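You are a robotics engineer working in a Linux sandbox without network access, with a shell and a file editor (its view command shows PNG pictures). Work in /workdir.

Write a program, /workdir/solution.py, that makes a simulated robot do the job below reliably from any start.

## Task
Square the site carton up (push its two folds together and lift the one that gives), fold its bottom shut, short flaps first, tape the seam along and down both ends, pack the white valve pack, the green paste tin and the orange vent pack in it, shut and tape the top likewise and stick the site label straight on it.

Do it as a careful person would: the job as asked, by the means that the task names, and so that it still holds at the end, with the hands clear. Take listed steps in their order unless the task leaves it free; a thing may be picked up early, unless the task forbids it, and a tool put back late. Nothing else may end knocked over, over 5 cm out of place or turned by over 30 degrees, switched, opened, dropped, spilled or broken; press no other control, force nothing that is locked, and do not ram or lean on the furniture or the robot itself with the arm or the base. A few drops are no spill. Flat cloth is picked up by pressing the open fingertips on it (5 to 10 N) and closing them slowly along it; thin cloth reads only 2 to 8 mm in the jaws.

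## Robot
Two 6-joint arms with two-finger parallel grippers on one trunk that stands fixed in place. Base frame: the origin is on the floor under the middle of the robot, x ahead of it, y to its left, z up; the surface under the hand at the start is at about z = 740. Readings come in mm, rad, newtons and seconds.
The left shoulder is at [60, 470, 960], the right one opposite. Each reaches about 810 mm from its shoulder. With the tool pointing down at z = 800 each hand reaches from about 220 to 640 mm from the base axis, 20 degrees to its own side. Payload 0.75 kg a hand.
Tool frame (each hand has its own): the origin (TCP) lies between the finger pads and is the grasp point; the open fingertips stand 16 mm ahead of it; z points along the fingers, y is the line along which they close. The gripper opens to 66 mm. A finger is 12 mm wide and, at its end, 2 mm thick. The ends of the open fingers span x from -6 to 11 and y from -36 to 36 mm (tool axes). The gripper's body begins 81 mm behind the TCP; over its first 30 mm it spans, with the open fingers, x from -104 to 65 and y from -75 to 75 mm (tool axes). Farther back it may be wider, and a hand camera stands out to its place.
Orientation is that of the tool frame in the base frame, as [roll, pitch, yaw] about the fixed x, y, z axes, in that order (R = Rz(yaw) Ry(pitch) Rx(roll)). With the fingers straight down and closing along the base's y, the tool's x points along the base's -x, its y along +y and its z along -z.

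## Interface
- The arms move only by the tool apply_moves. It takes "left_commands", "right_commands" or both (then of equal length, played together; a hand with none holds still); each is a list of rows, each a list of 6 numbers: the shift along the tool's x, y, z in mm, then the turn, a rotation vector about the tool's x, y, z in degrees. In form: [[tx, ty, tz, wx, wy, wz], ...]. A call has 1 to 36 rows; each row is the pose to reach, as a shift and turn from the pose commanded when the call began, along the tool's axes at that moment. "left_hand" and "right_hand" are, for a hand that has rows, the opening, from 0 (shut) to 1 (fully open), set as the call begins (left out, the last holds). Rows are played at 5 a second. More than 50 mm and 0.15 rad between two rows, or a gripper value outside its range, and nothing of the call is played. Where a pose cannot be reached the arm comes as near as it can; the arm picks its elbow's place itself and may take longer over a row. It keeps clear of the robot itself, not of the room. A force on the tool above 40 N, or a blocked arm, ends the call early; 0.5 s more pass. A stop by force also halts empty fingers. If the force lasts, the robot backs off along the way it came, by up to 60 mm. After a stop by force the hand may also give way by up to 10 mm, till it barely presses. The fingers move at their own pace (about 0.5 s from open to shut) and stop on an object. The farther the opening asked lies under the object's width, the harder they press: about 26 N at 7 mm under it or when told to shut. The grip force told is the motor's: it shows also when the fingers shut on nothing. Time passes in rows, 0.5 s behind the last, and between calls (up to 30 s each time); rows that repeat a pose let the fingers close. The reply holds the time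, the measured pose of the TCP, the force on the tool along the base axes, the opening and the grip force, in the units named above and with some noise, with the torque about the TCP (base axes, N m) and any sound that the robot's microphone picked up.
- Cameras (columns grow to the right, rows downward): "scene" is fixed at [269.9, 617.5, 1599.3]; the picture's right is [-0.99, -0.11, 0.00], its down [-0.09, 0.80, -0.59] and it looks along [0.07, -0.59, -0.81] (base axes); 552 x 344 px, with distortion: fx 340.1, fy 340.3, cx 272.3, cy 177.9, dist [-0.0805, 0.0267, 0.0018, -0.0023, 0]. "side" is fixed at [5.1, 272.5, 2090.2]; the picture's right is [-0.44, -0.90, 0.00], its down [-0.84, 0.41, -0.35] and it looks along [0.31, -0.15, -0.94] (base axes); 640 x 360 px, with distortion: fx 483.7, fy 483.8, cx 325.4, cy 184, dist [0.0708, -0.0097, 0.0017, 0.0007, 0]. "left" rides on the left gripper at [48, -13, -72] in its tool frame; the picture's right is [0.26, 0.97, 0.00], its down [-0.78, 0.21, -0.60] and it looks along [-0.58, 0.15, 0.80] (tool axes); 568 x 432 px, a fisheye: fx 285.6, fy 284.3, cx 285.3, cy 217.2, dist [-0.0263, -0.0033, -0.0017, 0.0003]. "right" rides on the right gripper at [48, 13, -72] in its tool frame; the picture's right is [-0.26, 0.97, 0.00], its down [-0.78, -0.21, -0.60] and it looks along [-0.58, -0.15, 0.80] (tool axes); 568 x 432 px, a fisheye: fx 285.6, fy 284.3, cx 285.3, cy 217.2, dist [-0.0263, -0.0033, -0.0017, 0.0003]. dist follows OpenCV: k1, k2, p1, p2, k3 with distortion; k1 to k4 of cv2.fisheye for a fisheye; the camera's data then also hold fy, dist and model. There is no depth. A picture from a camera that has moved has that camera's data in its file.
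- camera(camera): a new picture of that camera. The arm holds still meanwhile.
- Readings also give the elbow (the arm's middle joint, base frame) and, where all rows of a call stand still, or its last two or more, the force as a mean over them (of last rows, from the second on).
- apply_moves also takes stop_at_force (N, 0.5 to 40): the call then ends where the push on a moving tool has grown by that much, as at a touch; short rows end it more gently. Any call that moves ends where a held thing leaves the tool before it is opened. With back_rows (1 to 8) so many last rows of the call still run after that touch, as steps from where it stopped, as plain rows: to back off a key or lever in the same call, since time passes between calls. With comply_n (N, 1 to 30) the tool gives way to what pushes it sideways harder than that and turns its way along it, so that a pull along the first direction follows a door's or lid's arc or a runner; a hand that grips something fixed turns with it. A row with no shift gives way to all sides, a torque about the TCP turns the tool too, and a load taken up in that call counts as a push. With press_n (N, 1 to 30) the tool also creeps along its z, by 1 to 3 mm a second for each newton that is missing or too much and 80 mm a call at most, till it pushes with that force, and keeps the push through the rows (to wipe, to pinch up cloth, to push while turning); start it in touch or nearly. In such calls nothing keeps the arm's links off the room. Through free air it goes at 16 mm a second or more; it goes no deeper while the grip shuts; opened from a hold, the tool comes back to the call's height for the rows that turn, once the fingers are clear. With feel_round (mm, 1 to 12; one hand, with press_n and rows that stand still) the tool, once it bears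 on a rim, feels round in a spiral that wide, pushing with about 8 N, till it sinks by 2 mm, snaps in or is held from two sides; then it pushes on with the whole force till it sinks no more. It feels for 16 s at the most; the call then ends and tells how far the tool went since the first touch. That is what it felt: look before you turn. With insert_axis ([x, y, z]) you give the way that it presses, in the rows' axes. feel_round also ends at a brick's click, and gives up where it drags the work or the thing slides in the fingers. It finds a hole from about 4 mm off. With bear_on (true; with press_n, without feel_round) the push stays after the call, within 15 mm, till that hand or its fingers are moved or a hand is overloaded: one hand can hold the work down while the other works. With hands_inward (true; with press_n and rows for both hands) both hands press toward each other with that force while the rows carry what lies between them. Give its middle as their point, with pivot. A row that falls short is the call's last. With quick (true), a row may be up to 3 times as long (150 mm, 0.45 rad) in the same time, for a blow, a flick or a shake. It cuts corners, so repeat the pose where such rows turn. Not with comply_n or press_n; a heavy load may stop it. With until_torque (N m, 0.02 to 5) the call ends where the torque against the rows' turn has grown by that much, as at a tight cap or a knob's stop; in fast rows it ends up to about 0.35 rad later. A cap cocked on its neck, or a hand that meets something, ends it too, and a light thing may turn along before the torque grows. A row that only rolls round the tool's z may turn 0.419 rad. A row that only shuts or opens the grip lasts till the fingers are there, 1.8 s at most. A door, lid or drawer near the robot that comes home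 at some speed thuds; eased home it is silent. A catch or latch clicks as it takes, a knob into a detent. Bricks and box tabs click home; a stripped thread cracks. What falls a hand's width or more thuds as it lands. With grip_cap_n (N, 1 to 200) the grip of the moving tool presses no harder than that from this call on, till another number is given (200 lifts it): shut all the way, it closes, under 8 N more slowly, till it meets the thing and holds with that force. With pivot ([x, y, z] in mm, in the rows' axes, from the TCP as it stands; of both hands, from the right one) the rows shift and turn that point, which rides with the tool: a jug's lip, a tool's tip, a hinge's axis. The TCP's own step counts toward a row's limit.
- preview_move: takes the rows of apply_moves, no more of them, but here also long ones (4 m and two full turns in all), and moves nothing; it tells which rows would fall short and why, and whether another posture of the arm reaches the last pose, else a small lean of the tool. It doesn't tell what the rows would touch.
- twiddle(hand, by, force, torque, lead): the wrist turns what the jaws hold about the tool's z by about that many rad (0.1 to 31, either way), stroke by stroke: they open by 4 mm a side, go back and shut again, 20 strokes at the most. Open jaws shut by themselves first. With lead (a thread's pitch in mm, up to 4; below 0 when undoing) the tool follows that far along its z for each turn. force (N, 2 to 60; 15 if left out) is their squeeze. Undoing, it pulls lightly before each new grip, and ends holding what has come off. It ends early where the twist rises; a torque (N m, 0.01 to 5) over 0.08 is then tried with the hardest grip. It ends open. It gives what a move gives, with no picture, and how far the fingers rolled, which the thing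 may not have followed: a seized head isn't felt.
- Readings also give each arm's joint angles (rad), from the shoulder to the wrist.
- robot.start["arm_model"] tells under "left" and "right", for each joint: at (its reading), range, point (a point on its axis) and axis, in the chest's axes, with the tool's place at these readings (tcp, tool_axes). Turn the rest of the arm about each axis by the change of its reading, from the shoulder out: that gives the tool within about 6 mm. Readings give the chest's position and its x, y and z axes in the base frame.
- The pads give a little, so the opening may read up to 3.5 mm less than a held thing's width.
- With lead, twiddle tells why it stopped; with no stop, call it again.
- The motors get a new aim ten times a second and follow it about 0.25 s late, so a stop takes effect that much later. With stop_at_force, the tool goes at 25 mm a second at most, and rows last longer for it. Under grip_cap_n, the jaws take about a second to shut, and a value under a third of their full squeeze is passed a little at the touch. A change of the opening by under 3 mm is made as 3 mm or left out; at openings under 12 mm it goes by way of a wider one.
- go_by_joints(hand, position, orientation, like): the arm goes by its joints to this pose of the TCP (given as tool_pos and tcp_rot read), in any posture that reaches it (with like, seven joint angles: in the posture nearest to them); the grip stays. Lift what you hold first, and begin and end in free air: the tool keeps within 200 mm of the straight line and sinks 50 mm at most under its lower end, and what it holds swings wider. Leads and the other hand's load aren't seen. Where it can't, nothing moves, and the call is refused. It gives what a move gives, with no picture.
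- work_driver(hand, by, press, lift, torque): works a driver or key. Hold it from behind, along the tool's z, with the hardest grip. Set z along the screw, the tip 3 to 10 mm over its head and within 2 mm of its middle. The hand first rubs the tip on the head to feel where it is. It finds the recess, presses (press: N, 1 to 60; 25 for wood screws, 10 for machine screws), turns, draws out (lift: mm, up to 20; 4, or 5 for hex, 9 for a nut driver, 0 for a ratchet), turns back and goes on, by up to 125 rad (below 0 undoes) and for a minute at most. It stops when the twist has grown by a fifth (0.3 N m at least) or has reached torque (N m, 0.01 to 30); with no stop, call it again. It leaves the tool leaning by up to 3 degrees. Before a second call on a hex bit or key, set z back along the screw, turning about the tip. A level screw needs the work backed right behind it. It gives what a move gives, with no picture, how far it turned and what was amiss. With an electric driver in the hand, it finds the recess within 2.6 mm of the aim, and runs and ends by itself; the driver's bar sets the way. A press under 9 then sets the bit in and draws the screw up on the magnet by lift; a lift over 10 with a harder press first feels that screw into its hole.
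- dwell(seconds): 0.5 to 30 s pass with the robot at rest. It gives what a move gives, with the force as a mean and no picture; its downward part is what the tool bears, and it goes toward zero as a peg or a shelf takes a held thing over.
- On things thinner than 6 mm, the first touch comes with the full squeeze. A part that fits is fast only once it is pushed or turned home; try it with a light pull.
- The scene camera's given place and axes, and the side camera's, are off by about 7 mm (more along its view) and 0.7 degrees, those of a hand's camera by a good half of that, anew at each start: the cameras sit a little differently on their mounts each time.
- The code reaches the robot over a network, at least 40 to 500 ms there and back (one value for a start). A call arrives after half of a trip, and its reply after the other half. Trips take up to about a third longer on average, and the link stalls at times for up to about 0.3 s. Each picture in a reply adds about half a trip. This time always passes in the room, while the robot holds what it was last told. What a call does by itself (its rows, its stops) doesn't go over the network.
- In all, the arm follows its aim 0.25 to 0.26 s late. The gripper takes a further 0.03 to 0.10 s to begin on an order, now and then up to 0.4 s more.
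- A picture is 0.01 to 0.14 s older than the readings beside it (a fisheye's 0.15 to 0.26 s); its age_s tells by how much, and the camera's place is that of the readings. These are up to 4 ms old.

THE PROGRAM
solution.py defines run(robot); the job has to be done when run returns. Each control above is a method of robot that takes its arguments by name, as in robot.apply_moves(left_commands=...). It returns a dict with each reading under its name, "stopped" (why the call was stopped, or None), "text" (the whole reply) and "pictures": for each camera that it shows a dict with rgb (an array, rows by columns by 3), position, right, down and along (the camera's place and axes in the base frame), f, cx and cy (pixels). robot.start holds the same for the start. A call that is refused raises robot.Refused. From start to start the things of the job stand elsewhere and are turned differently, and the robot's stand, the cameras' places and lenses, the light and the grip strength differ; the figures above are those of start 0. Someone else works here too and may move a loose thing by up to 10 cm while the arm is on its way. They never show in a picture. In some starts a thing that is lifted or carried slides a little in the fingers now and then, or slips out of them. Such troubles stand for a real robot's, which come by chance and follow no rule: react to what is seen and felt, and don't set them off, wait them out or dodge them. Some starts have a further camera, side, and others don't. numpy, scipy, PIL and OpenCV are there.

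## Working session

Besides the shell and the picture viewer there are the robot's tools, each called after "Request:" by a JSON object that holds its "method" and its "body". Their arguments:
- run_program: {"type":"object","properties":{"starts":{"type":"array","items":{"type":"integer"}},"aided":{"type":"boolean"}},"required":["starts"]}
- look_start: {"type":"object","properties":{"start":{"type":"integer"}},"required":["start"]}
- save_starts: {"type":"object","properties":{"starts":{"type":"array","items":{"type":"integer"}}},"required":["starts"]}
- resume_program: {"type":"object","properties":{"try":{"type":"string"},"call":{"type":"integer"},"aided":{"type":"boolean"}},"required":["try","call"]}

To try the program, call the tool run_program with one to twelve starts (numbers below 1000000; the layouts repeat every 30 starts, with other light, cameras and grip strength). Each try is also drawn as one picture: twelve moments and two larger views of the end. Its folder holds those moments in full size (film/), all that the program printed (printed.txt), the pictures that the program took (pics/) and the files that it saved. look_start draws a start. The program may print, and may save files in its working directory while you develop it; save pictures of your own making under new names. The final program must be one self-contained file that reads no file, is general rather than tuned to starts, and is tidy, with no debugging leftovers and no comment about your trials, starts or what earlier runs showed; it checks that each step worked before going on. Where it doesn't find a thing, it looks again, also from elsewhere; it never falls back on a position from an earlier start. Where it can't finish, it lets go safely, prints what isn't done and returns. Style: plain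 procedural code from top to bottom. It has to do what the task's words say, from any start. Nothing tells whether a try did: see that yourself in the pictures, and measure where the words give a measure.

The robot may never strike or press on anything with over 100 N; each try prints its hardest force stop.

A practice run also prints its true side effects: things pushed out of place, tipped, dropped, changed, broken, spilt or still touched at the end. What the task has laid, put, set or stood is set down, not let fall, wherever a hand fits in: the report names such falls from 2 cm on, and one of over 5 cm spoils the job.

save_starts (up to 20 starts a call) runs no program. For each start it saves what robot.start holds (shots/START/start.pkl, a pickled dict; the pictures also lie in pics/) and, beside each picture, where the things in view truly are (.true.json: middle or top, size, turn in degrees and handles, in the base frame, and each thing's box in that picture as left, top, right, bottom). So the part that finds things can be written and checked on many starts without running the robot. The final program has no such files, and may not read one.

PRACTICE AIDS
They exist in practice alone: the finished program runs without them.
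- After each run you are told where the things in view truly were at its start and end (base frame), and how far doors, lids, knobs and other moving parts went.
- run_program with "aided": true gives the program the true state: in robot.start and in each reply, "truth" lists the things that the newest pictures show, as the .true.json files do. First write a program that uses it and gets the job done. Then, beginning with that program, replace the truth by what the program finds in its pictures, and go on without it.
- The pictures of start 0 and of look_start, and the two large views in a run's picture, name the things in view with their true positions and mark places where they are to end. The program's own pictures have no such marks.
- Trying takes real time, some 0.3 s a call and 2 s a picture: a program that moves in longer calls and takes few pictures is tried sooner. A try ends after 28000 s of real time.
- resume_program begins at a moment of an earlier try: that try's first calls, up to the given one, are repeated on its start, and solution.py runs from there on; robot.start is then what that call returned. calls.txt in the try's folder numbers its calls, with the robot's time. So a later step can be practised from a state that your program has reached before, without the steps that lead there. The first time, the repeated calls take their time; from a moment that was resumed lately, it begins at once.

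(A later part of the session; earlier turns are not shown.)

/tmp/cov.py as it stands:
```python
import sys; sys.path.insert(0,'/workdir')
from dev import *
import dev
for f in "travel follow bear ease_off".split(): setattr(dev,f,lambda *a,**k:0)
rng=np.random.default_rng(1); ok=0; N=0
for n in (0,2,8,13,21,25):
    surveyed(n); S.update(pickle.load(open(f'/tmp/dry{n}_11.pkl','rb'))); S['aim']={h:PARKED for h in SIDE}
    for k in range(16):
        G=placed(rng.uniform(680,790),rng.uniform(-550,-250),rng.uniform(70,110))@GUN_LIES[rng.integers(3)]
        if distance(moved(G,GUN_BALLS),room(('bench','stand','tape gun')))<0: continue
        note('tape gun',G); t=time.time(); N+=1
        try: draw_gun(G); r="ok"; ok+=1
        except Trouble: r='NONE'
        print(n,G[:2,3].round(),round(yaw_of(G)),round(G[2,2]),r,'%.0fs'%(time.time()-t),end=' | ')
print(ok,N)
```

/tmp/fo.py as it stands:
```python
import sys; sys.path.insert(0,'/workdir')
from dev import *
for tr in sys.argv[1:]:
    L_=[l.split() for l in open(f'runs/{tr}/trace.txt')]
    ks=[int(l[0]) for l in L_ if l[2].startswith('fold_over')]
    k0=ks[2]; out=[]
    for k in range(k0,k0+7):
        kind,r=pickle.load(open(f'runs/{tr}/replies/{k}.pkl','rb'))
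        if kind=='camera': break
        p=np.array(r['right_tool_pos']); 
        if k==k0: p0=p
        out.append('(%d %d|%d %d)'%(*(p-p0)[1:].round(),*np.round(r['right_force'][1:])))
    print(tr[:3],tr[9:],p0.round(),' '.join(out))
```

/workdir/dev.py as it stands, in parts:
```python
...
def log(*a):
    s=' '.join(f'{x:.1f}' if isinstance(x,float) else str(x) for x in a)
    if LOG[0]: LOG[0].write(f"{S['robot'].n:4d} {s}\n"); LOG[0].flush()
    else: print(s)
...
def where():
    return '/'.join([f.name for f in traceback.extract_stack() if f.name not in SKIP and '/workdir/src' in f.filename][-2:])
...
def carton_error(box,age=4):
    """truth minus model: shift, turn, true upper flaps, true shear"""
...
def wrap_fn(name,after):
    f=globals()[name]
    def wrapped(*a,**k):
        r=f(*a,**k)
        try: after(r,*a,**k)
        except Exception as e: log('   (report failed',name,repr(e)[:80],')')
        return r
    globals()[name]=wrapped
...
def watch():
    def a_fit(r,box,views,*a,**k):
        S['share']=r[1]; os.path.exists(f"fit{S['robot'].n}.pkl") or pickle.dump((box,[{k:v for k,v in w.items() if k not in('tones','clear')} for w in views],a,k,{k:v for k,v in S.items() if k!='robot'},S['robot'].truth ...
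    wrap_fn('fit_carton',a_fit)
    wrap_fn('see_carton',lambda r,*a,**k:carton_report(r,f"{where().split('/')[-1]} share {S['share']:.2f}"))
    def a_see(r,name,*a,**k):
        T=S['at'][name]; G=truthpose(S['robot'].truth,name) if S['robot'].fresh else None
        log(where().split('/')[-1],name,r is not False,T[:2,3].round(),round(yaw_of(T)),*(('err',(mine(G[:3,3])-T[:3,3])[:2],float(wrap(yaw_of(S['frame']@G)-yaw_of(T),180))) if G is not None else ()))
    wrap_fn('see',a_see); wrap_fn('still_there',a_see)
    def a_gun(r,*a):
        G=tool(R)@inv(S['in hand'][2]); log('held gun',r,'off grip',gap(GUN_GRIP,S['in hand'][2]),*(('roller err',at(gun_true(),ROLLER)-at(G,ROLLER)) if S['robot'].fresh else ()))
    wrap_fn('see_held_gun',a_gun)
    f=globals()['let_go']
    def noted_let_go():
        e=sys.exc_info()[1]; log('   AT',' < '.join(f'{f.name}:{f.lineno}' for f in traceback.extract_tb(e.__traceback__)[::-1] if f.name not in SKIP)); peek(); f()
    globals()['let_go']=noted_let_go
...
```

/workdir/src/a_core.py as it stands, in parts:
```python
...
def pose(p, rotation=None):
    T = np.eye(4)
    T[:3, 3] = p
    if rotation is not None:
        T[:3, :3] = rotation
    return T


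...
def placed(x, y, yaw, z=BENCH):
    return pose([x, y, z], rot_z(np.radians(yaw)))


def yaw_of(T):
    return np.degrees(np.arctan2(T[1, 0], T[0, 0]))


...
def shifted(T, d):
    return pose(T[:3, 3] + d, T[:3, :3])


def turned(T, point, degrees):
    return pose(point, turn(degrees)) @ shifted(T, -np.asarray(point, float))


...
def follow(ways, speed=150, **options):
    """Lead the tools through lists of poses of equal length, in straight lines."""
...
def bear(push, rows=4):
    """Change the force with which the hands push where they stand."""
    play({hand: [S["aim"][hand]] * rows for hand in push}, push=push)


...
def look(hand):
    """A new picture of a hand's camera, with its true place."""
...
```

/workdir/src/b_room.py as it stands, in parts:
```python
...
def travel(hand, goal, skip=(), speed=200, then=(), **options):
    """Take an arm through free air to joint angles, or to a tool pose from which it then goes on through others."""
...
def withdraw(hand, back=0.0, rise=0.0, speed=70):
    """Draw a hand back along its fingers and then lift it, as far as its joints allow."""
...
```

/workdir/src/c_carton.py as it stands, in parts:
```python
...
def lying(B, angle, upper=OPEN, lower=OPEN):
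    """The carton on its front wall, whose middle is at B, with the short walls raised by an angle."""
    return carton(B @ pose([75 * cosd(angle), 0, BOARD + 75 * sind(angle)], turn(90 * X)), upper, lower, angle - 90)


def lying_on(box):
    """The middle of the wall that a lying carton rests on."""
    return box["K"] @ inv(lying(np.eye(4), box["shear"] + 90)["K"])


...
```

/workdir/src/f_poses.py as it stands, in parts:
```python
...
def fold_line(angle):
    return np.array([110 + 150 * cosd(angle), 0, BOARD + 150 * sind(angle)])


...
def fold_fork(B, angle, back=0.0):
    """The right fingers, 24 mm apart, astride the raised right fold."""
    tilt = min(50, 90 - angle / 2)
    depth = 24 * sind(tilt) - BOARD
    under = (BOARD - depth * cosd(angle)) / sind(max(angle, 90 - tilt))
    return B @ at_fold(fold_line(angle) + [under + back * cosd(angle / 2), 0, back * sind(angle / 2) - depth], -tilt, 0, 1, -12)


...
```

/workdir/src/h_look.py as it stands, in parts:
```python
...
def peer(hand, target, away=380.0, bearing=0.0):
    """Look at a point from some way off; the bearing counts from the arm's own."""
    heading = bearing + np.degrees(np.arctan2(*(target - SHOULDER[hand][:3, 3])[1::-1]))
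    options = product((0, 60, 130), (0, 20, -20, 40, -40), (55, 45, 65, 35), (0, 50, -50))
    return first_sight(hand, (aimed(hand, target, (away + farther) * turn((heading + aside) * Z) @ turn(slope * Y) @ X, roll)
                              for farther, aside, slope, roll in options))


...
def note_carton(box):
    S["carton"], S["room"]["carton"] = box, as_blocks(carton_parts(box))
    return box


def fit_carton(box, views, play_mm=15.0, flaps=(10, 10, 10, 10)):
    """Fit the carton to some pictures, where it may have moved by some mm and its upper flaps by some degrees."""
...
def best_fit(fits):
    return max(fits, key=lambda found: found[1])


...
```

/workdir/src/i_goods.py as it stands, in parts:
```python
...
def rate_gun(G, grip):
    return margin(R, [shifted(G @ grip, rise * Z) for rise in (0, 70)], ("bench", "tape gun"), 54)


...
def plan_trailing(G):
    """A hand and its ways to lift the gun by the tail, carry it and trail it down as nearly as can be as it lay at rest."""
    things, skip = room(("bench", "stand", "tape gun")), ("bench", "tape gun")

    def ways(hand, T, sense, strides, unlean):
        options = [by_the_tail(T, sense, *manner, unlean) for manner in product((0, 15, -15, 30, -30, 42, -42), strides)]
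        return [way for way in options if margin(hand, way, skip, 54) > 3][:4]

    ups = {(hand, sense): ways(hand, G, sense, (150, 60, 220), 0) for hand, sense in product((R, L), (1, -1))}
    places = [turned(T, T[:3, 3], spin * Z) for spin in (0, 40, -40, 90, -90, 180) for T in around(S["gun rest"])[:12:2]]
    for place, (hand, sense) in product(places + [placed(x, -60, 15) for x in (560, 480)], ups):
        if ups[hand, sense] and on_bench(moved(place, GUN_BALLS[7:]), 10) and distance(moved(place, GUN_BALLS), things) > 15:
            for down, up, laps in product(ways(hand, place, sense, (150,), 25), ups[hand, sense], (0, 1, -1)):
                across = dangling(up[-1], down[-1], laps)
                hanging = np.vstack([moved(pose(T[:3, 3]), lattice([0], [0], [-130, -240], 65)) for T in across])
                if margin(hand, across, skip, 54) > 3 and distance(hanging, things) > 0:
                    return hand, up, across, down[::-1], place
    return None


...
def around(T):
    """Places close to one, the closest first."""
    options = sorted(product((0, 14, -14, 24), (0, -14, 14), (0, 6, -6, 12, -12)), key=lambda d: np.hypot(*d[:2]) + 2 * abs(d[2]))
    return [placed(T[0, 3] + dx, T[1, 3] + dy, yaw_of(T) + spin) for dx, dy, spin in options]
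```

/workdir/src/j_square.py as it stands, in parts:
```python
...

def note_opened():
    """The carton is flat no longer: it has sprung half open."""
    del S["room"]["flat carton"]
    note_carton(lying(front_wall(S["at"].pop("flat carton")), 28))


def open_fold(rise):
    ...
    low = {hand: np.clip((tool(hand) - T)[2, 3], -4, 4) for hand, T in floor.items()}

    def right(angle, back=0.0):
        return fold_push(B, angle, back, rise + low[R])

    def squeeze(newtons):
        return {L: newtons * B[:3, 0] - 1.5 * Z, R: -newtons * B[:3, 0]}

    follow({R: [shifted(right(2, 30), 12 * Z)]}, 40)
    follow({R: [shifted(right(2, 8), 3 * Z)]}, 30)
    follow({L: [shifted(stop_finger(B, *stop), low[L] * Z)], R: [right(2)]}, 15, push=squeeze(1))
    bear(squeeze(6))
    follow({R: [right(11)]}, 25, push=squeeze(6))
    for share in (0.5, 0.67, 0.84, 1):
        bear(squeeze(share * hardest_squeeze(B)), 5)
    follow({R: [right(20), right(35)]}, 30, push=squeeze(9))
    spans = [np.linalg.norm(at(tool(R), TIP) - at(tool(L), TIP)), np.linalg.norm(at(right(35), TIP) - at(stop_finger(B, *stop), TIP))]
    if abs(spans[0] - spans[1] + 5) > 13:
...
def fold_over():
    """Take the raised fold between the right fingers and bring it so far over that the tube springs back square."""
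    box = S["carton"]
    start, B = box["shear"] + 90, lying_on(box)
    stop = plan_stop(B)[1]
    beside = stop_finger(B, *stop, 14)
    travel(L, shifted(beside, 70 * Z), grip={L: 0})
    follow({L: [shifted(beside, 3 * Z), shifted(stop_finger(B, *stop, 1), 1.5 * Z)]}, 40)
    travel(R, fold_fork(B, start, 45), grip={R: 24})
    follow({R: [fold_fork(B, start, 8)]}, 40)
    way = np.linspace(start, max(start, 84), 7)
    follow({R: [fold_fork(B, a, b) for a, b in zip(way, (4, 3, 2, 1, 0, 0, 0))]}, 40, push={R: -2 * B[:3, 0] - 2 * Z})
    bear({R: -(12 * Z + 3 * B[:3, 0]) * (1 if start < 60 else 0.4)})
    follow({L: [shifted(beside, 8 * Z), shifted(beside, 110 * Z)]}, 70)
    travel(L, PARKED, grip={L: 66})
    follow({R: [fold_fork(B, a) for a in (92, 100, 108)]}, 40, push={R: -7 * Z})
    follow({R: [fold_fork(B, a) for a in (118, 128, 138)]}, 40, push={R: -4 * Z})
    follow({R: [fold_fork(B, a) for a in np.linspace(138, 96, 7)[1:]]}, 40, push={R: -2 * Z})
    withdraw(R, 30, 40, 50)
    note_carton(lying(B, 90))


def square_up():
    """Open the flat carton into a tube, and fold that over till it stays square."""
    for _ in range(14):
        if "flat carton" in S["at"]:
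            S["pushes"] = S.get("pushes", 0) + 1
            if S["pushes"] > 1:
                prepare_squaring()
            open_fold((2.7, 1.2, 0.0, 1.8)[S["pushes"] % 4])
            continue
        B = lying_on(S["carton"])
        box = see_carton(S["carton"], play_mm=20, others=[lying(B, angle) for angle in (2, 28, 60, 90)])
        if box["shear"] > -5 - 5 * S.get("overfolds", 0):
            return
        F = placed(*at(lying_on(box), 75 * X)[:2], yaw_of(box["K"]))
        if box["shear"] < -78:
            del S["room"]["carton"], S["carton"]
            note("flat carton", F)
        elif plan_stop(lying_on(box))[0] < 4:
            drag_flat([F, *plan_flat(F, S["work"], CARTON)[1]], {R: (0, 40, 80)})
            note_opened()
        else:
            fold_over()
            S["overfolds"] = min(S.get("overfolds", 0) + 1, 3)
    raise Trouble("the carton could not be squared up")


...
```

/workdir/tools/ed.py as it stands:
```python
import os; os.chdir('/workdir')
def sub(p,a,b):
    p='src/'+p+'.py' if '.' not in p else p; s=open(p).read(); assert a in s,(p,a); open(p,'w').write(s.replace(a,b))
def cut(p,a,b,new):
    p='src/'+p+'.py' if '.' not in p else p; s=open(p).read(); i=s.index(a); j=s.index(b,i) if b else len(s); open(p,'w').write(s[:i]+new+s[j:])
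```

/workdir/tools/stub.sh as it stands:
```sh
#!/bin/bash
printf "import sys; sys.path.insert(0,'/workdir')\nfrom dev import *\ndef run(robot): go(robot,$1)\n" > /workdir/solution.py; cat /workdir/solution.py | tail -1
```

```bash
cd /workdir; grep -n "def lying" -A8 src/c_carton.py; python3 - <<'E'
import sys; sys.path.insert(0,'tools')
from ed import *
sub('j_square','''    follow({R: [shifted(right(2, 30), 12 * Z)]}, 40)
''','''    note_opened()
    follow({R: [shifted(right(2, 30), 12 * Z)]}, 40)
''')
sub('j_square','''        return
    note_opened()
''','''        return
''')
sub('j_square','"""The carton is flat no longer: it has sprung half open."""','"""The carton may be flat no longer: till it is seen again, it is taken to have sprung half open."""')
cut('j_square','    bear({R: -(12 * Z','def square_up','''    newtons = 16 if start < 60 else 6  # downward, so that stiff creases do not shove the tube's floor away along the bench
    bear({R: -newtons * (Z + 0.2 * B[:3, 0])})
    follow({L: [shifted(beside, 8 * Z), shifted(beside, 110 * Z)]}, 70)
    travel(L, PARKED, grip={L: 66})
    follow({R: [fold_fork(B, a) for a in (92, 100)]}, 40, push={R: -(newtons + 1) * Z})
    follow({R: [fold_fork(B, 108)]}, 40, push={R: -(4 + newtons / 2) * Z})
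    views = peer(L, at(B, 75 * Z), 400) + [look(R)]
    fits = [fit_carton(lying(B @ pose((fold_line(108) - fold_line(angle)) * X), angle), views, 20) for angle in (108, 88, 70)]
    seen, share = best_fit(fits)
    if seen["shear"] < 4 and (share > fits[0][1] + 0.1 or fits[0][0]["shear"] < 4):
        B, farthest = lying_on(seen), seen["shear"] + 90
    else:
        farthest = 138
        follow({R: [fold_fork(B, a) for a in (118, 128, farthest)]}, 40, push={R: -4 * Z})
    follow({R: [fold_fork(B, a) for a in np.linspace(farthest, farthest - 42, 7)[1:]]}, 40, push={R: -2 * Z})
    withdraw(R, 30, 40, 50)
    note_carton(lying(B, farthest - 48))


''')
sub('j_square','for angle in (2, 28, 60, 90)])','for angle in (2, 15, 28, 60, 90)])')
sub('j_square','box["shear"] < -78','box["shear"] < -80')
cut('i_goods','    places = [turned(T','        if ups[hand, sense] and','''    spots = sorted(product(np.arange(S["edge"] + 130, 620, 50), range(-660, -330, 60)),
                   key=lambda p: np.hypot(*(p - S["gun rest"][:2, 3])))
    handy = [T for T in around(S["gun rest"])[:12:2] + [placed(*p, yaw) for yaw in (15, 45, 70) for p in spots]
             if rate_gun(T, GUN_GRIP) > 12]
    halfway = [placed(*p, yaw_of(G) + spin) for spin in (90, -90, 180) for p in spots]
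    for place, (hand, sense) in product(handy + halfway + [placed(x, -60, 15) for x in (560, 480)], ups):
''')
sub('i_goods','''carry it and trail it down as nearly as can be as it lay at rest."""''','''carry it and trail it down, if possible where it can be taken."""''')
E
sed -i 's/^        try: draw_gun(G).*/        p=plan_trailing(G); r="NONE" if not p else "%s %.0f r%.0f"%(p[4][:2,3].round(),yaw_of(p[4]),rate_gun(p[4],GUN_GRIP)); ok+=bool(p)/; /except Trouble/d; s/rng.uniform(680,790),rng.uniform(-550,-250),rng.uniform(70,110))@GUN_LIES\[rng.integers(3)\]/rng.uniform(520,640),rng.uniform(-700,-300),rng.uniform(70,170))@GUN_LIES[rng.integers(2)]/; s/range(16)/range(10)/; s/(0,2,8,13,21,25)/(13,21)/' /tmp/cov.py; python3 /tmp/cov.py
python3 - <<'E'
s=open('/workdir/dev.py').read()
s=s.replace("    f=globals()['let_go']\n","""    def a_best(r,fits):
        if where().endswith('fold_over'): log('fork check',[(round(b['shear']),round(s,2)) for b,s in fits],*(('true',carton_error(r[0])[4]) if carton_error(r[0]) else ()))
    wrap_fn('best_fit',a_best)
    f=globals()['let_go']
""")
open('/workdir/dev.py','w').write(s)
E
tools/stub.sh "0,2,retry=True,tag='t'"
```

```text
17:def lying(B, angle, upper=OPEN, lower=OPEN):
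18-    """The carton on its front wall, whose middle is at B, with the short walls raised by an angle."""
19-    return carton(B @ pose([75 * cosd(angle), 0, BOARD + 75 * sind(angle)], turn(90 * X)), upper, lower, angle - 90)
20-
21-
22:def lying_on(box):
23-    """The middle of the wall that a lying carton rests on."""
24-    return box["K"] @ inv(lying(np.eye(4), box["shear"] + 90)["K"])
25-
26-
27-def hinge(box, side, end=1):
28-    """Frame of a flap's crease: x along it, y inward, z along the straight flap."""
29-    across = rot_z(np.radians(box["shear"])) @ Y
30-    if side in (FAR, NEAR):
13 [ 557. -531.] 153 -1 [ 558. -656.] 15 r81 0s | 13 [ 569. -480.] 73 -1 [ 558. -656.] 15 r81 0s | 13 [ 585. -568.] 149 -1 [ 558. -656.] 15 r81 0s | 13 [ 556. -519.] 83 1 [ 558. -656.] 15 r81 0s | 13 [ 544. -595.] 145 1 [ 558. -656.] 15 r81 0s | 13 [ 554. -506.] 168 -1 [ 558. -656.] 15 r81 0s | 13 [ 607. -484.] 98 -1 [ 558. -656.] 15 r81 0s | 13 [ 595. -389.] 131 1 [ 522. -660.] 15 r86 0s | 21 [ 630. -684.] 123 -1 [ 520. -660.] 15 r88 0s | 21 [ 527. -443.] 155 1 [ 520. -660.] 15 r88 0s | 21 [ 591. -596.] 154 -1 [ 520. -660.] 15 r88 0s | 21 [ 581. -399.] 85 -1 [ 520. -660.] 15 r88 0s | 21 [ 618. -427.] 149 -1 [ 520. -660.] 15 r88 0s | 21 [ 616. -623.] 78 1 NONE 0s | 21 [ 553. -697.] 135 1 [ 520. -660.] 15 r88 0s | 21 [ 606. -366.] 98 1 NONE 0s | 14 16
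def run(robot): go(robot,0,2,retry=True,tag='t')
```

Request:
{"method": "run_program", "body": {"starts": [4,17,21,34,47], "aided": true}}

```text
start 4: the program ran to its end; ended at 334 s after 159 calls; force stops 0; side effects: none; picture: runs/088_start4/film.png
truly, at the start (base frame, mm): site carton middle [415.0, -75.0, 742.0], turned -90.0 degrees; white valve pack middle [558.0, 272.0, 759.0], turned -89.0 degrees; site carton inside top [370.0, -75.0, 818.0], turned -90.0 degrees; green paste tin middle [315.0, 92.0, 758.0], turned 2.0 degrees; orange vent pack middle [402.0, 265.0, 756.0], turned -163.0 degrees; site label middle [530.0, 150.0, 815.0], turned -90.0 degrees; label feeder middle [556.0, 150.0, 777.0], turned -90.0 degrees; site carton left bottom flap middle [330.0, -40.0, 748.0], turned to 0.0 degrees (shut 90.0, open 0.0); site carton front bottom flap middle [326.0, -75.0, 742.0], turned to 0.0 degrees (shut 90.0, open 0.0); site carton back bottom flap middle [326.0, -225.0, 751.0], turned to 0.0 degrees (shut 90.0, open 0.0); site carton left wall middle [415.0, -40.0, 748.0], turned to 2.0 degrees (shut 90.0, open 0.0); site carton right bottom flap middle [330.0, -260.0, 744.0], turned to -0.0 degrees (shut 90.0, open 0.0); site carton back wall middle [415.0, -225.0, 751.0], turned to 178.0 degrees (shut 90.0, open 0.0); site carton right wall middle [415.0, -260.0, 744.0], turned to 2.0 degrees (shut 90.0, open 0.0); site carton left top flap middle [500.0, -40.0, 748.0], turned to 0.0 degrees (shut 90.0, open 0.0); site carton front top flap middle [504.0, -75.0, 742.0], turned to 0.0 degrees (shut 90.0, open 0.0)
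truly, at the end (base frame, mm): site carton middle [433.0, -117.0, 742.0], turned -93.0 degrees; white valve pack middle [558.0, 272.0, 759.0], turned -89.0 degrees; site carton inside top [388.0, -115.0, 818.0], turned -93.0 degrees; green paste tin middle [318.0, 223.0, 758.0], turned 102.0 degrees; orange vent pack middle [402.0, 265.0, 756.0], turned -163.0 degrees; site label middle [530.0, 150.0, 815.0], turned -90.0 degrees; site carton back bottom flap middle [343.0, -135.0, 894.0], turned to 0.0 degrees (shut 90.0, open 0.0); site carton back wall middle [432.0, -140.0, 894.0], turned to 98.6 degrees (shut 90.0, open 0.0); site carton left bottom flap middle [353.0, -13.0, 818.0], turned to 0.0 degrees (shut 90.0, open 0.0); site carton right bottom flap middle [342.0, -236.0, 817.0], turned to -0.0 degrees (shut 90.0, open 0.0); site carton left wall middle [438.0, -17.0, 818.0], turned to 81.4 degrees (shut 90.0, open 0.0); site carton back top flap middle [520.0, -144.0, 894.0], turned to 0.0 degrees (shut 90.0, open 0.0); site carton right wall middle [427.0, -240.0, 818.0], turned to 81.4 degrees (shut 90.0, open 0.0); site carton left top flap middle [522.0, -21.0, 818.0], turned to 0.0 degrees (shut 90.0, open 0.0); site carton right top flap middle [512.0, -244.0, 817.0], turned to -0.0 degrees (shut 90.0, open 0.0); site carton front bottom flap middle [344.0, -113.0, 742.0], turned to 0.0 degrees (shut 90.0, open 0.0)
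truly, parts that move: site carton left bottom flap turns from 90 (shut) to 0 (open) degrees: 0 at the start, 0 to 0 on the way, 0 at the end; site carton front bottom flap turns from 90 (shut) to 0 (open) degrees: 0 at the start, 0 to 0 on the way, 0 at the end; site carton back bottom flap turns from 90 (shut) to 0 (open) degrees: 0 at the start, 0 to 0 on the way, 0 at the end; site carton left wall turns from 90 (shut) to 0 (open) degrees: 2 at the start, 2 to 135 on the way, 81.4 at the end; site carton right bottom flap turns from 90 (shut) to 0 (open) degrees: -0 at the start, -0 to -0 on the way, -0 at the end; site carton back wall turns from 90 (shut) to 0 (open) degrees: 178 at the start, 45 to 178 on the way, 98.6 at the end; site carton right wall turns from 90 (shut) to 0 (open) degrees: 2 at the start, 2 to 135 on the way, 81.4 at the end; site carton left top flap turns from 90 (shut) to 0 (open) degrees: 0 at the start, 0 to 0 on the way, 0 at the end

start 17: the program ran to its end; ended at 378 s after 187 calls; force stops 0; side effects: none; picture: runs/088_start17/film.png
truly, at the start (base frame, mm): white valve pack middle [378.0, 62.0, 759.0], turned 140.0 degrees; site carton inside top [420.0, -125.0, 818.0], turned -90.0 degrees; green paste tin middle [420.0, 254.0, 758.0], turned -157.0 degrees; orange vent pack middle [485.0, 51.0, 756.0], turned 91.0 degrees; site label middle [580.0, 100.0, 815.0], turned -90.0 degrees; site carton left bottom flap middle [380.0, -90.0, 748.0], turned to 0.0 degrees (shut 90.0, open 0.0); site carton front bottom flap middle [376.0, -125.0, 742.0], turned to 0.0 degrees (shut 90.0, open 0.0); site carton left wall middle [465.0, -90.0, 748.0], turned to 2.0 degrees (shut 90.0, open 0.0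); site carton back bottom flap middle [376.0, -275.0, 751.0], turned to 0.0 degrees (shut 90.0, open 0.0); site carton right bottom flap middle [380.0, -310.0, 744.0], turned to -0.0 degrees (shut 90.0, open 0.0); site carton back wall middle [465.0, -275.0, 751.0], turned to 178.0 degrees (shut 90.0, open 0.0); site carton left top flap middle [550.0, -90.0, 748.0], turned to 0.0 degrees (shut 90.0, open 0.0); site carton front top flap middle [554.0, -125.0, 742.0], turned to 0.0 degrees (shut 90.0, open 0.0); site carton right wall middle [465.0, -310.0, 744.0], turned to 2.0 degrees (shut 90.0, open 0.0); site carton back top flap middle [554.0, -275.0, 751.0], turned to 0.0 degrees (shut 90.0, open 0.0); site carton right top flap middle [550.0, -310.0, 744.0], turned to -0.0 degrees (shut 90.0, open 0.0)
truly, at the end (base frame, mm): site carton middle [464.0, -169.0, 742.0], turned -90.0 degrees; white valve pack middle [336.0, 197.0, 759.0], turned 89.0 degrees; site carton inside top [419.0, -169.0, 818.0], turned -90.0 degrees; green paste tin middle [420.0, 254.0, 758.0], turned -157.0 degrees; orange vent pack middle [485.0, 51.0, 756.0], turned 91.0 degrees; site label middle [580.0, 100.0, 815.0], turned -90.0 degrees; site carton back bottom flap middle [375.0, -193.0, 894.0], turned to 0.0 degrees (shut 90.0, open 0.0); site carton left bottom flap middle [378.0, -69.0, 818.0], turned to 0.5 degrees (shut 90.0, open 0.0); site carton back wall middle [464.0, -192.0, 894.0], turned to 99.1 degrees (shut 90.0, open 0.0); site carton left wall middle [463.0, -69.0, 818.0], turned to 80.9 degrees (shut 90.0, open 0.0); site carton right bottom flap middle [380.0, -293.0, 817.0], turned to -0.0 degrees (shut 90.0, open 0.0); site carton right wall middle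 [465.0, -292.0, 817.0], turned to 80.9 degrees (shut 90.0, open 0.0); site carton left top flap middle [548.0, -68.0, 818.0], turned to 0.0 degrees (shut 90.0, open 0.0); site carton back top flap middle [553.0, -191.0, 894.0], turned to 0.0 degrees (shut 90.0, open 0.0); site carton right top flap middle [550.0, -292.0, 817.0], turned to -0.0 degrees (shut 90.0, open 0.0); site carton front bottom flap middle [375.0, -169.0, 742.0], turned to 0.3 degrees (shut 90.0, open 0.0)
truly, parts that move: site carton left bottom flap turns from 90 (shut) to 0 (open) degrees: 0 at the start, 0 to 0.5 on the way, 0.5 at the end; site carton front bottom flap turns from 90 (shut) to 0 (open) degrees: 0 at the start, 0 to 0.3 on the way, 0.3 at the end; site carton left wall turns from 90 (shut) to 0 (open) degrees: 2 at the start, 2 to 135 on the way, 80.9 at the end; site carton back bottom flap turns from 90 (shut) to 0 (open) degrees: 0 at the start, 0 to 0 on the way, 0 at the end; site carton right bottom flap turns from 90 (shut) to 0 (open) degrees: -0 at the start, -0 to -0 on the way, -0 at the end; site carton back wall turns from 90 (shut) to 0 (open) degrees: 178 at the start, 45 to 178 on the way, 99.1 at the end; site carton left top flap turns from 90 (shut) to 0 (open) degrees: 0 at the start, 0 to 0 on the way, 0 at the end; site carton front top flap turns from 90 (shut) to 0 (open) degrees: 0 at the start, 0 to 0 on the way, 0 at the end

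start 21: the program ran to its end; ended at 523 s after 256 calls; force stops 0; side effects: none; picture: runs/088_start21/film.png
truly, at the start (base frame, mm): white valve pack middle [362.0, 57.0, 759.0], turned -162.0 degrees; site carton inside top [525.0, -214.0, 818.0], turned -90.0 degrees; green paste tin middle [528.0, 188.0, 758.0], turned 128.0 degrees; orange vent pack middle [380.0, -46.0, 756.0], turned -35.0 degrees; site label middle [482.0, 15.0, 815.0], turned -89.0 degrees; label feeder middle [508.0, 16.0, 777.0], turned -89.0 degrees; site carton left bottom flap middle [485.0, -179.0, 748.0], turned to 0.0 degrees (shut 90.0, open 0.0); site carton front bottom flap middle [481.0, -214.0, 742.0], turned to 0.0 degrees (shut 90.0, open 0.0); site carton back bottom flap middle [482.0, -364.0, 751.0], turned to 0.0 degrees (shut 90.0, open 0.0); site carton left wall middle [570.0, -179.0, 748.0], turned to 2.0 degrees (shut 90.0, open 0.0); site carton back wall middle [571.0, -364.0, 751.0], turned to 178.0 degrees (shut 90.0, open 0.0); site carton left top flap middle [655.0, -178.0, 748.0], turned to 0.0 degrees (shut 90.0, open 0.0); site carton front top flap middle [659.0, -213.0, 742.0], turned to 0.0 degrees (shut 90.0, open 0.0); site carton back top flap middle [660.0, -363.0, 751.0], turned to 0.0 degrees (shut 90.0, open 0.0)
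truly, at the end (base frame, mm): site carton middle [363.0, -179.0, 742.0], turned -58.0 degrees; white valve pack middle [372.0, 120.0, 759.0], turned -162.0 degrees; green paste tin middle [528.0, 188.0, 758.0], turned 128.0 degrees; orange vent pack middle [351.0, 200.0, 756.0], turned 15.0 degrees; site label middle [482.0, 15.0, 815.0], turned -89.0 degrees; site carton back bottom flap middle [299.0, -245.0, 895.0], turned to -1.3 degrees (shut 90.0, open 0.0); site carton back wall middle [375.0, -198.0, 894.0], turned to 98.8 degrees (shut 90.0, open 0.0); site carton left wall middle [310.0, -93.0, 818.0], turned to 81.2 degrees (shut 90.0, open 0.0); site carton back top flap middle [451.0, -152.0, 894.0], turned to 0.0 degrees (shut 90.0, open 0.0); site carton left top flap middle [383.0, -49.0, 818.0], turned to 0.0 degrees (shut 90.0, open 0.0); site carton left bottom flap middle [238.0, -139.0, 818.0], turned to 1.3 degrees (shut 90.0, open 0.0); site carton right bottom flap middle [355.0, -328.0, 817.0], turned to -0.0 degrees (shut 90.0, open 0.0); site carton right wall middle [428.0, -284.0, 818.0], turned to 81.2 degrees (shut 90.0, open 0.0); site carton front bottom flap middle [287.0, -225.0, 742.0], turned to 0.1 degrees (shut 90.0, open 0.0); site carton right top flap middle [500.0, -239.0, 817.0], turned to -0.0 degrees (shut 90.0, open 0.0); label feeder middle [508.0, 16.0, 777.0], turned -89.0 degrees
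truly, parts that move: site carton left bottom flap turns from 90 (shut) to 0 (open) degrees: 0 at the start, 0 to 14 on the way, 1.3 at the end; site carton front bottom flap turns from 90 (shut) to 0 (open) degrees: 0 at the start, 0 to 0.1 on the way, 0.1 at the end; site carton back bottom flap turns from 90 (shut) to 0 (open) degrees: 0 at the start, -8.8 to 0 on the way, -1.3 at the end; site carton left wall turns from 90 (shut) to 0 (open) degrees: 2 at the start, 2 to 135 on the way, 81.2 at the end; site carton back wall turns from 90 (shut) to 0 (open) degrees: 178 at the start, 45 to 178 on the way, 98.8 at the end; site carton left top flap turns from 90 (shut) to 0 (open) degrees: 0 at the start, 0 to 0 on the way, 0 at the end; site carton front top flap turns from 90 (shut) to 0 (open) degrees: 0 at the start, 0 to 2.1 on the way, 1.3 at the end; site carton back top flap turns from 90 (shut) to 0 (open) degrees: 0 at the start, 0 to 0 on the way, 0 at the end

start 34: the program ran to its end; ended at 1318 s after 640 calls; force stops 0; side effects: none; picture: runs/088_start34/film.png
truly, at the start (base frame, mm): site carton middle [415.0, -75.0, 742.0], turned -90.0 degrees; white valve pack middle [558.0, 272.0, 759.0], turned -89.0 degrees; site carton inside top [370.0, -75.0, 818.0], turned -90.0 degrees; green paste tin middle [315.0, 92.0, 758.0], turned 2.0 degrees; orange vent pack middle [402.0, 265.0, 756.0], turned -163.0 degrees; site label middle [530.0, 150.0, 815.0], turned -90.0 degrees; site carton left bottom flap middle [330.0, -40.0, 748.0], turned to 0.0 degrees (shut 90.0, open 0.0); site carton front bottom flap middle [326.0, -75.0, 742.0], turned to 0.0 degrees (shut 90.0, open 0.0); site carton left wall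 middle [415.0, -40.0, 748.0], turned to 2.0 degrees (shut 90.0, open 0.0); label feeder middle [556.0, 150.0, 777.0], turned -90.0 degrees; site carton back bottom flap middle [326.0, -225.0, 751.0], turned to 0.0 degrees (shut 90.0, open 0.0); site carton back wall middle [415.0, -225.0, 751.0], turned to 178.0 degrees (shut 90.0, open 0.0); site carton left top flap middle [500.0, -40.0, 748.0], turned to 0.0 degrees (shut 90.0, open 0.0); site carton front top flap middle [504.0, -75.0, 742.0], turned to 0.0 degrees (shut 90.0, open 0.0); site carton right bottom flap middle [330.0, -260.0, 744.0], turned to -0.0 degrees (shut 90.0, open 0.0); site carton right wall middle [415.0, -260.0, 744.0], turned to 2.0 degrees (shut 90.0, open 0.0)
truly, at the end (base frame, mm): site carton middle [434.0, -109.0, 742.0], turned -90.0 degrees; white valve pack middle [558.0, 272.0, 759.0], turned -89.0 degrees; site carton inside top [389.0, -109.0, 818.0], turned -90.0 degrees; green paste tin middle [301.0, 222.0, 758.0], turned 2.0 degrees; orange vent pack middle [402.0, 265.0, 756.0], turned -163.0 degrees; site label middle [530.0, 150.0, 815.0], turned -90.0 degrees; site carton back bottom flap middle [345.0, -127.0, 894.0], turned to 0.0 degrees (shut 90.0, open 0.0); site carton back wall middle [434.0, -127.0, 894.0], turned to 96.9 degrees (shut 90.0, open 0.0); site carton right bottom flap middle [350.0, -230.0, 818.0], turned to -0.0 degrees (shut 90.0, open 0.0); site carton left bottom flap middle [348.0, -6.0, 818.0], turned to 0.0 degrees (shut 90.0, open 0.0); site carton right wall middle [435.0, -229.0, 818.0], turned to 83.1 degrees (shut 90.0, open 0.0); site carton left wall middle [433.0, -6.0, 818.0], turned to 83.1 degrees (shut 90.0, open 0.0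); site carton back top flap middle [523.0, -126.0, 894.0], turned to 0.0 degrees (shut 90.0, open 0.0); site carton left top flap middle [518.0, -5.0, 818.0], turned to 0.0 degrees (shut 90.0, open 0.0); site carton right top flap middle [520.0, -229.0, 818.0], turned to -0.0 degrees (shut 90.0, open 0.0); site carton front bottom flap middle [345.0, -109.0, 742.0], turned to 0.1 degrees (shut 90.0, open 0.0)
truly, parts that move: site carton left bottom flap turns from 90 (shut) to 0 (open) degrees: 0 at the start, 0 to 0 on the way, 0 at the end; site carton front bottom flap turns from 90 (shut) to 0 (open) degrees: 0 at the start, 0 to 0.1 on the way, 0.1 at the end; site carton left wall turns from 90 (shut) to 0 (open) degrees: 2 at the start, 2 to 134.5 on the way, 83.1 at the end; site carton back bottom flap turns from 90 (shut) to 0 (open) degrees: 0 at the start, 0 to 0 on the way, 0 at the end; site carton back wall turns from 90 (shut) to 0 (open) degrees: 178 at the start, 45.5 to 178 on the way, 96.9 at the end; site carton left top flap turns from 90 (shut) to 0 (open) degrees: 0 at the start, 0 to 0 on the way, 0 at the end; site carton front top flap turns from 90 (shut) to 0 (open) degrees: 0 at the start, 0 to 0 on the way, 0 at the end; site carton right bottom flap turns from 90 (shut) to 0 (open) degrees: -0 at the start, -0 to -0 on the way, -0 at the end

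start 47: the program ran to its end; ended at 551 s after 292 calls; force stops 0; side effects: none; picture: runs/088_start47/film.png
truly, at the start (base frame, mm): site carton middle [465.0, -125.0, 742.0], turned -90.0 degrees; white valve pack middle [378.0, 62.0, 759.0], turned 140.0 degrees; site carton inside top [420.0, -125.0, 818.0], turned -90.0 degrees; green paste tin middle [420.0, 254.0, 758.0], turned -157.0 degrees; orange vent pack middle [485.0, 51.0, 756.0], turned 91.0 degrees; site label middle [580.0, 100.0, 815.0], turned -90.0 degrees; site carton back bottom flap middle [376.0, -275.0, 751.0], turned to 0.0 degrees (shut 90.0, open 0.0); site carton front bottom flap middle [376.0, -125.0, 742.0], turned to 0.0 degrees (shut 90.0, open 0.0); site carton left bottom flap middle [380.0, -90.0, 748.0], turned to 0.0 degrees (shut 90.0, open 0.0); site carton back wall middle [465.0, -275.0, 751.0], turned to 178.0 degrees (shut 90.0, open 0.0); site carton left wall middle [465.0, -90.0, 748.0], turned to 2.0 degrees (shut 90.0, open 0.0); site carton back top flap middle [554.0, -275.0, 751.0], turned to 0.0 degrees (shut 90.0, open 0.0); site carton front top flap middle [554.0, -125.0, 742.0], turned to 0.0 degrees (shut 90.0, open 0.0); site carton left top flap middle [550.0, -90.0, 748.0], turned to 0.0 degrees (shut 90.0, open 0.0); blue tape gun middle [469.0, -531.0, 769.0], turned 10.0 degrees; label feeder middle [606.0, 100.0, 777.0], turned -90.0 degrees
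truly, at the end (base frame, mm): site carton middle [473.0, -145.0, 742.0], turned -94.0 degrees; white valve pack middle [335.0, 197.0, 759.0], turned 89.0 degrees; site carton inside top [429.0, -141.0, 818.0], turned -94.0 degrees; green paste tin middle [420.0, 254.0, 758.0], turned -157.0 degrees; orange vent pack middle [495.0, 194.0, 756.0], turned 35.0 degrees; site label middle [580.0, 100.0, 815.0], turned -90.0 degrees; site carton back bottom flap middle [382.0, -174.0, 891.0], turned to 0.0 degrees (shut 90.0, open 0.0); site carton back wall middle [471.0, -180.0, 891.0], turned to 103.7 degrees (shut 90.0, open 0.0); site carton left bottom flap middle [395.0, -45.0, 817.0], turned to 0.1 degrees (shut 90.0, open 0.0); site carton right bottom flap middle [379.0, -268.0, 816.0], turned to 0.0 degrees (shut 90.0, open 0.0); site carton left wall middle [480.0, -51.0, 817.0], turned to 76.3 degrees (shut 90.0, open 0.0); site carton right wall middle [464.0, -274.0, 816.0], turned to 76.3 degrees (shut 90.0, open 0.0); site carton back top flap middle [559.0, -186.0, 891.0], turned to 0.0 degrees (shut 90.0, open 0.0); site carton left top flap middle [565.0, -57.0, 817.0], turned to 0.0 degrees (shut 90.0, open 0.0); site carton right top flap middle [549.0, -280.0, 816.0], turned to 0.0 degrees (shut 90.0, open 0.0); site carton front bottom flap middle [385.0, -138.0, 742.0], turned to 0.3 degrees (shut 90.0, open 0.0)
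truly, parts that move: site carton back bottom flap turns from 90 (shut) to 0 (open) degrees: 0 at the start, 0 to 0 on the way, 0 at the end; site carton front bottom flap turns from 90 (shut) to 0 (open) degrees: 0 at the start, 0 to 0.3 on the way, 0.3 at the end; site carton left bottom flap turns from 90 (shut) to 0 (open) degrees: 0 at the start, 0 to 0.2 on the way, 0.1 at the end; site carton back wall turns from 90 (shut) to 0 (open) degrees: 178 at the start, 48.4 to 178 on the way, 103.7 at the end; site carton left wall turns from 90 (shut) to 0 (open) degrees: 2 at the start, 2 to 131.6 on the way, 76.3 at the end; site carton back top flap turns from 90 (shut) to 0 (open) degrees: 0 at the start, 0 to 0 on the way, 0 at the end; site carton front top flap turns from 90 (shut) to 0 (open) degrees: 0 at the start, 0 to 0 on the way, 0 at the end; site carton left top flap turns from 90 (shut) to 0 (open) degrees: 0 at the start, 0 to 0 on the way, 0 at the end
```

```bash
cd /workdir; for d in runs/088_*; do echo "--- $d"; grep "fork check\|Mishap\|FAILED\|While\|stopped" $d/log.txt | cut -c1-150; grep "square_up share" $d/log.txt | sed -E 's/.*K \[ *([0-9]+)\. +(-?[0-9]+)\..*shear (.*)\/(.*)/(\1,\2) \4;/' | tr '\n' ' '; echo; done; python3 /tmp/fo.py $(cd runs; ls -d 088_*)
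```

```text
--- runs/088_start17
 178 fork check [(16, np.float64(0.84)), (9, np.float64(0.49)), (-14, np.float64(0.53))] true 15.2
(466,-232) -62; (466,-176) -9; 
--- runs/088_start21
 215   [stopped: stopped in row 4 (right hand): the held thing left the tool; the commanded pose is now the square_up/fold_over ]
 222 fork check [(23, np.float64(0.17)), (7, np.float64(0.25)), (-25, np.float64(0.25))] true -55.2
 241   [stopped: stopped in row 5 (right hand): the held thing left the tool; the commanded pose is now the square_up/fold_over ]
 247 fork check [(16, np.float64(0.9)), (-2, np.float64(0.31)), (-16, np.float64(0.57))] true 16.8
(435,-322) -63; (382,-236) -55; (367,-188) -9; 
--- runs/088_start34
  90 Mishap: not found on the bench: vent pack
 186 Mishap: not found on the bench: vent pack
 282 Mishap: not found on the bench: vent pack
 378 Mishap: not found on the bench: vent pack
 474 Mishap: not found on the bench: vent pack
 630 fork check [(17, np.float64(0.88)), (7, np.float64(0.62)), (-17, np.float64(0.49))] true 17.5
 631   [stopped: stopped in row 11 (right hand): the held thing left the tool; the commanded pose is now th square_up/fold_over ]
(426,-186) -62; (431,-121) -7; 
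--- runs/088_start4
 150 fork check [(16, np.float64(0.86)), (7, np.float64(0.61)), (-16, np.float64(0.46))] true 16.3
(428,-186) -62; (429,-131) -9; 
--- runs/088_start47
 177 fork check [(17, np.float64(0.22)), (2, np.float64(0.14)), (-11, np.float64(0.28))] true -58.3
 282 fork check [(16, np.float64(0.82)), (6, np.float64(0.57)), (-16, np.float64(0.52))] true 16.0
 283   [stopped: stopped in row 4 (right hand): the held thing left the tool; the commanded pose is now the square_up/fold_over ]
(467,-229) -62; (468,-135) -58; (468,-228) -88; (469,-216) -64; (474,-157) -14; 
088 17 [ 459. -306.  892.] (0 0|-5 -3) (0 -1|-7 16) (2 -1|-5 15) (2 -1|-5 15) (44 4|-3 8) (70 0|0 10) (71 0|0 10)
088 21 [ 472. -382.  900.] (0 0|-3 -1) (0 -2|-4 14) (0 -2|-5 15) (0 -2|-5 14) (15 -1|0 1) (34 -4|1 -3) (52 -4|1 -2)
088 34 [ 423. -251.  895.] (0 0|-3 -4) (0 -2|-3 14) (0 -2|-4 15) (0 -2|-5 15) (47 2|0 13) (68 -1|-2 10) (68 -1|0 9)
088 4 [ 424. -250.  894.] (0 0|-3 -4) (0 -1|-4 16) (0 -1|-3 16) (0 -1|-4 16) (42 2|-2 14) (63 0|-2 9) (64 0|-1 9)
088 47 [ 458. -300.  891.] (0 0|-3 -4) (0 0|-5 15) (0 0|-5 15) (0 0|-5 16) (40 -5|-3 1) (60 -12|-2 2) (60 -12|-2 1)
```

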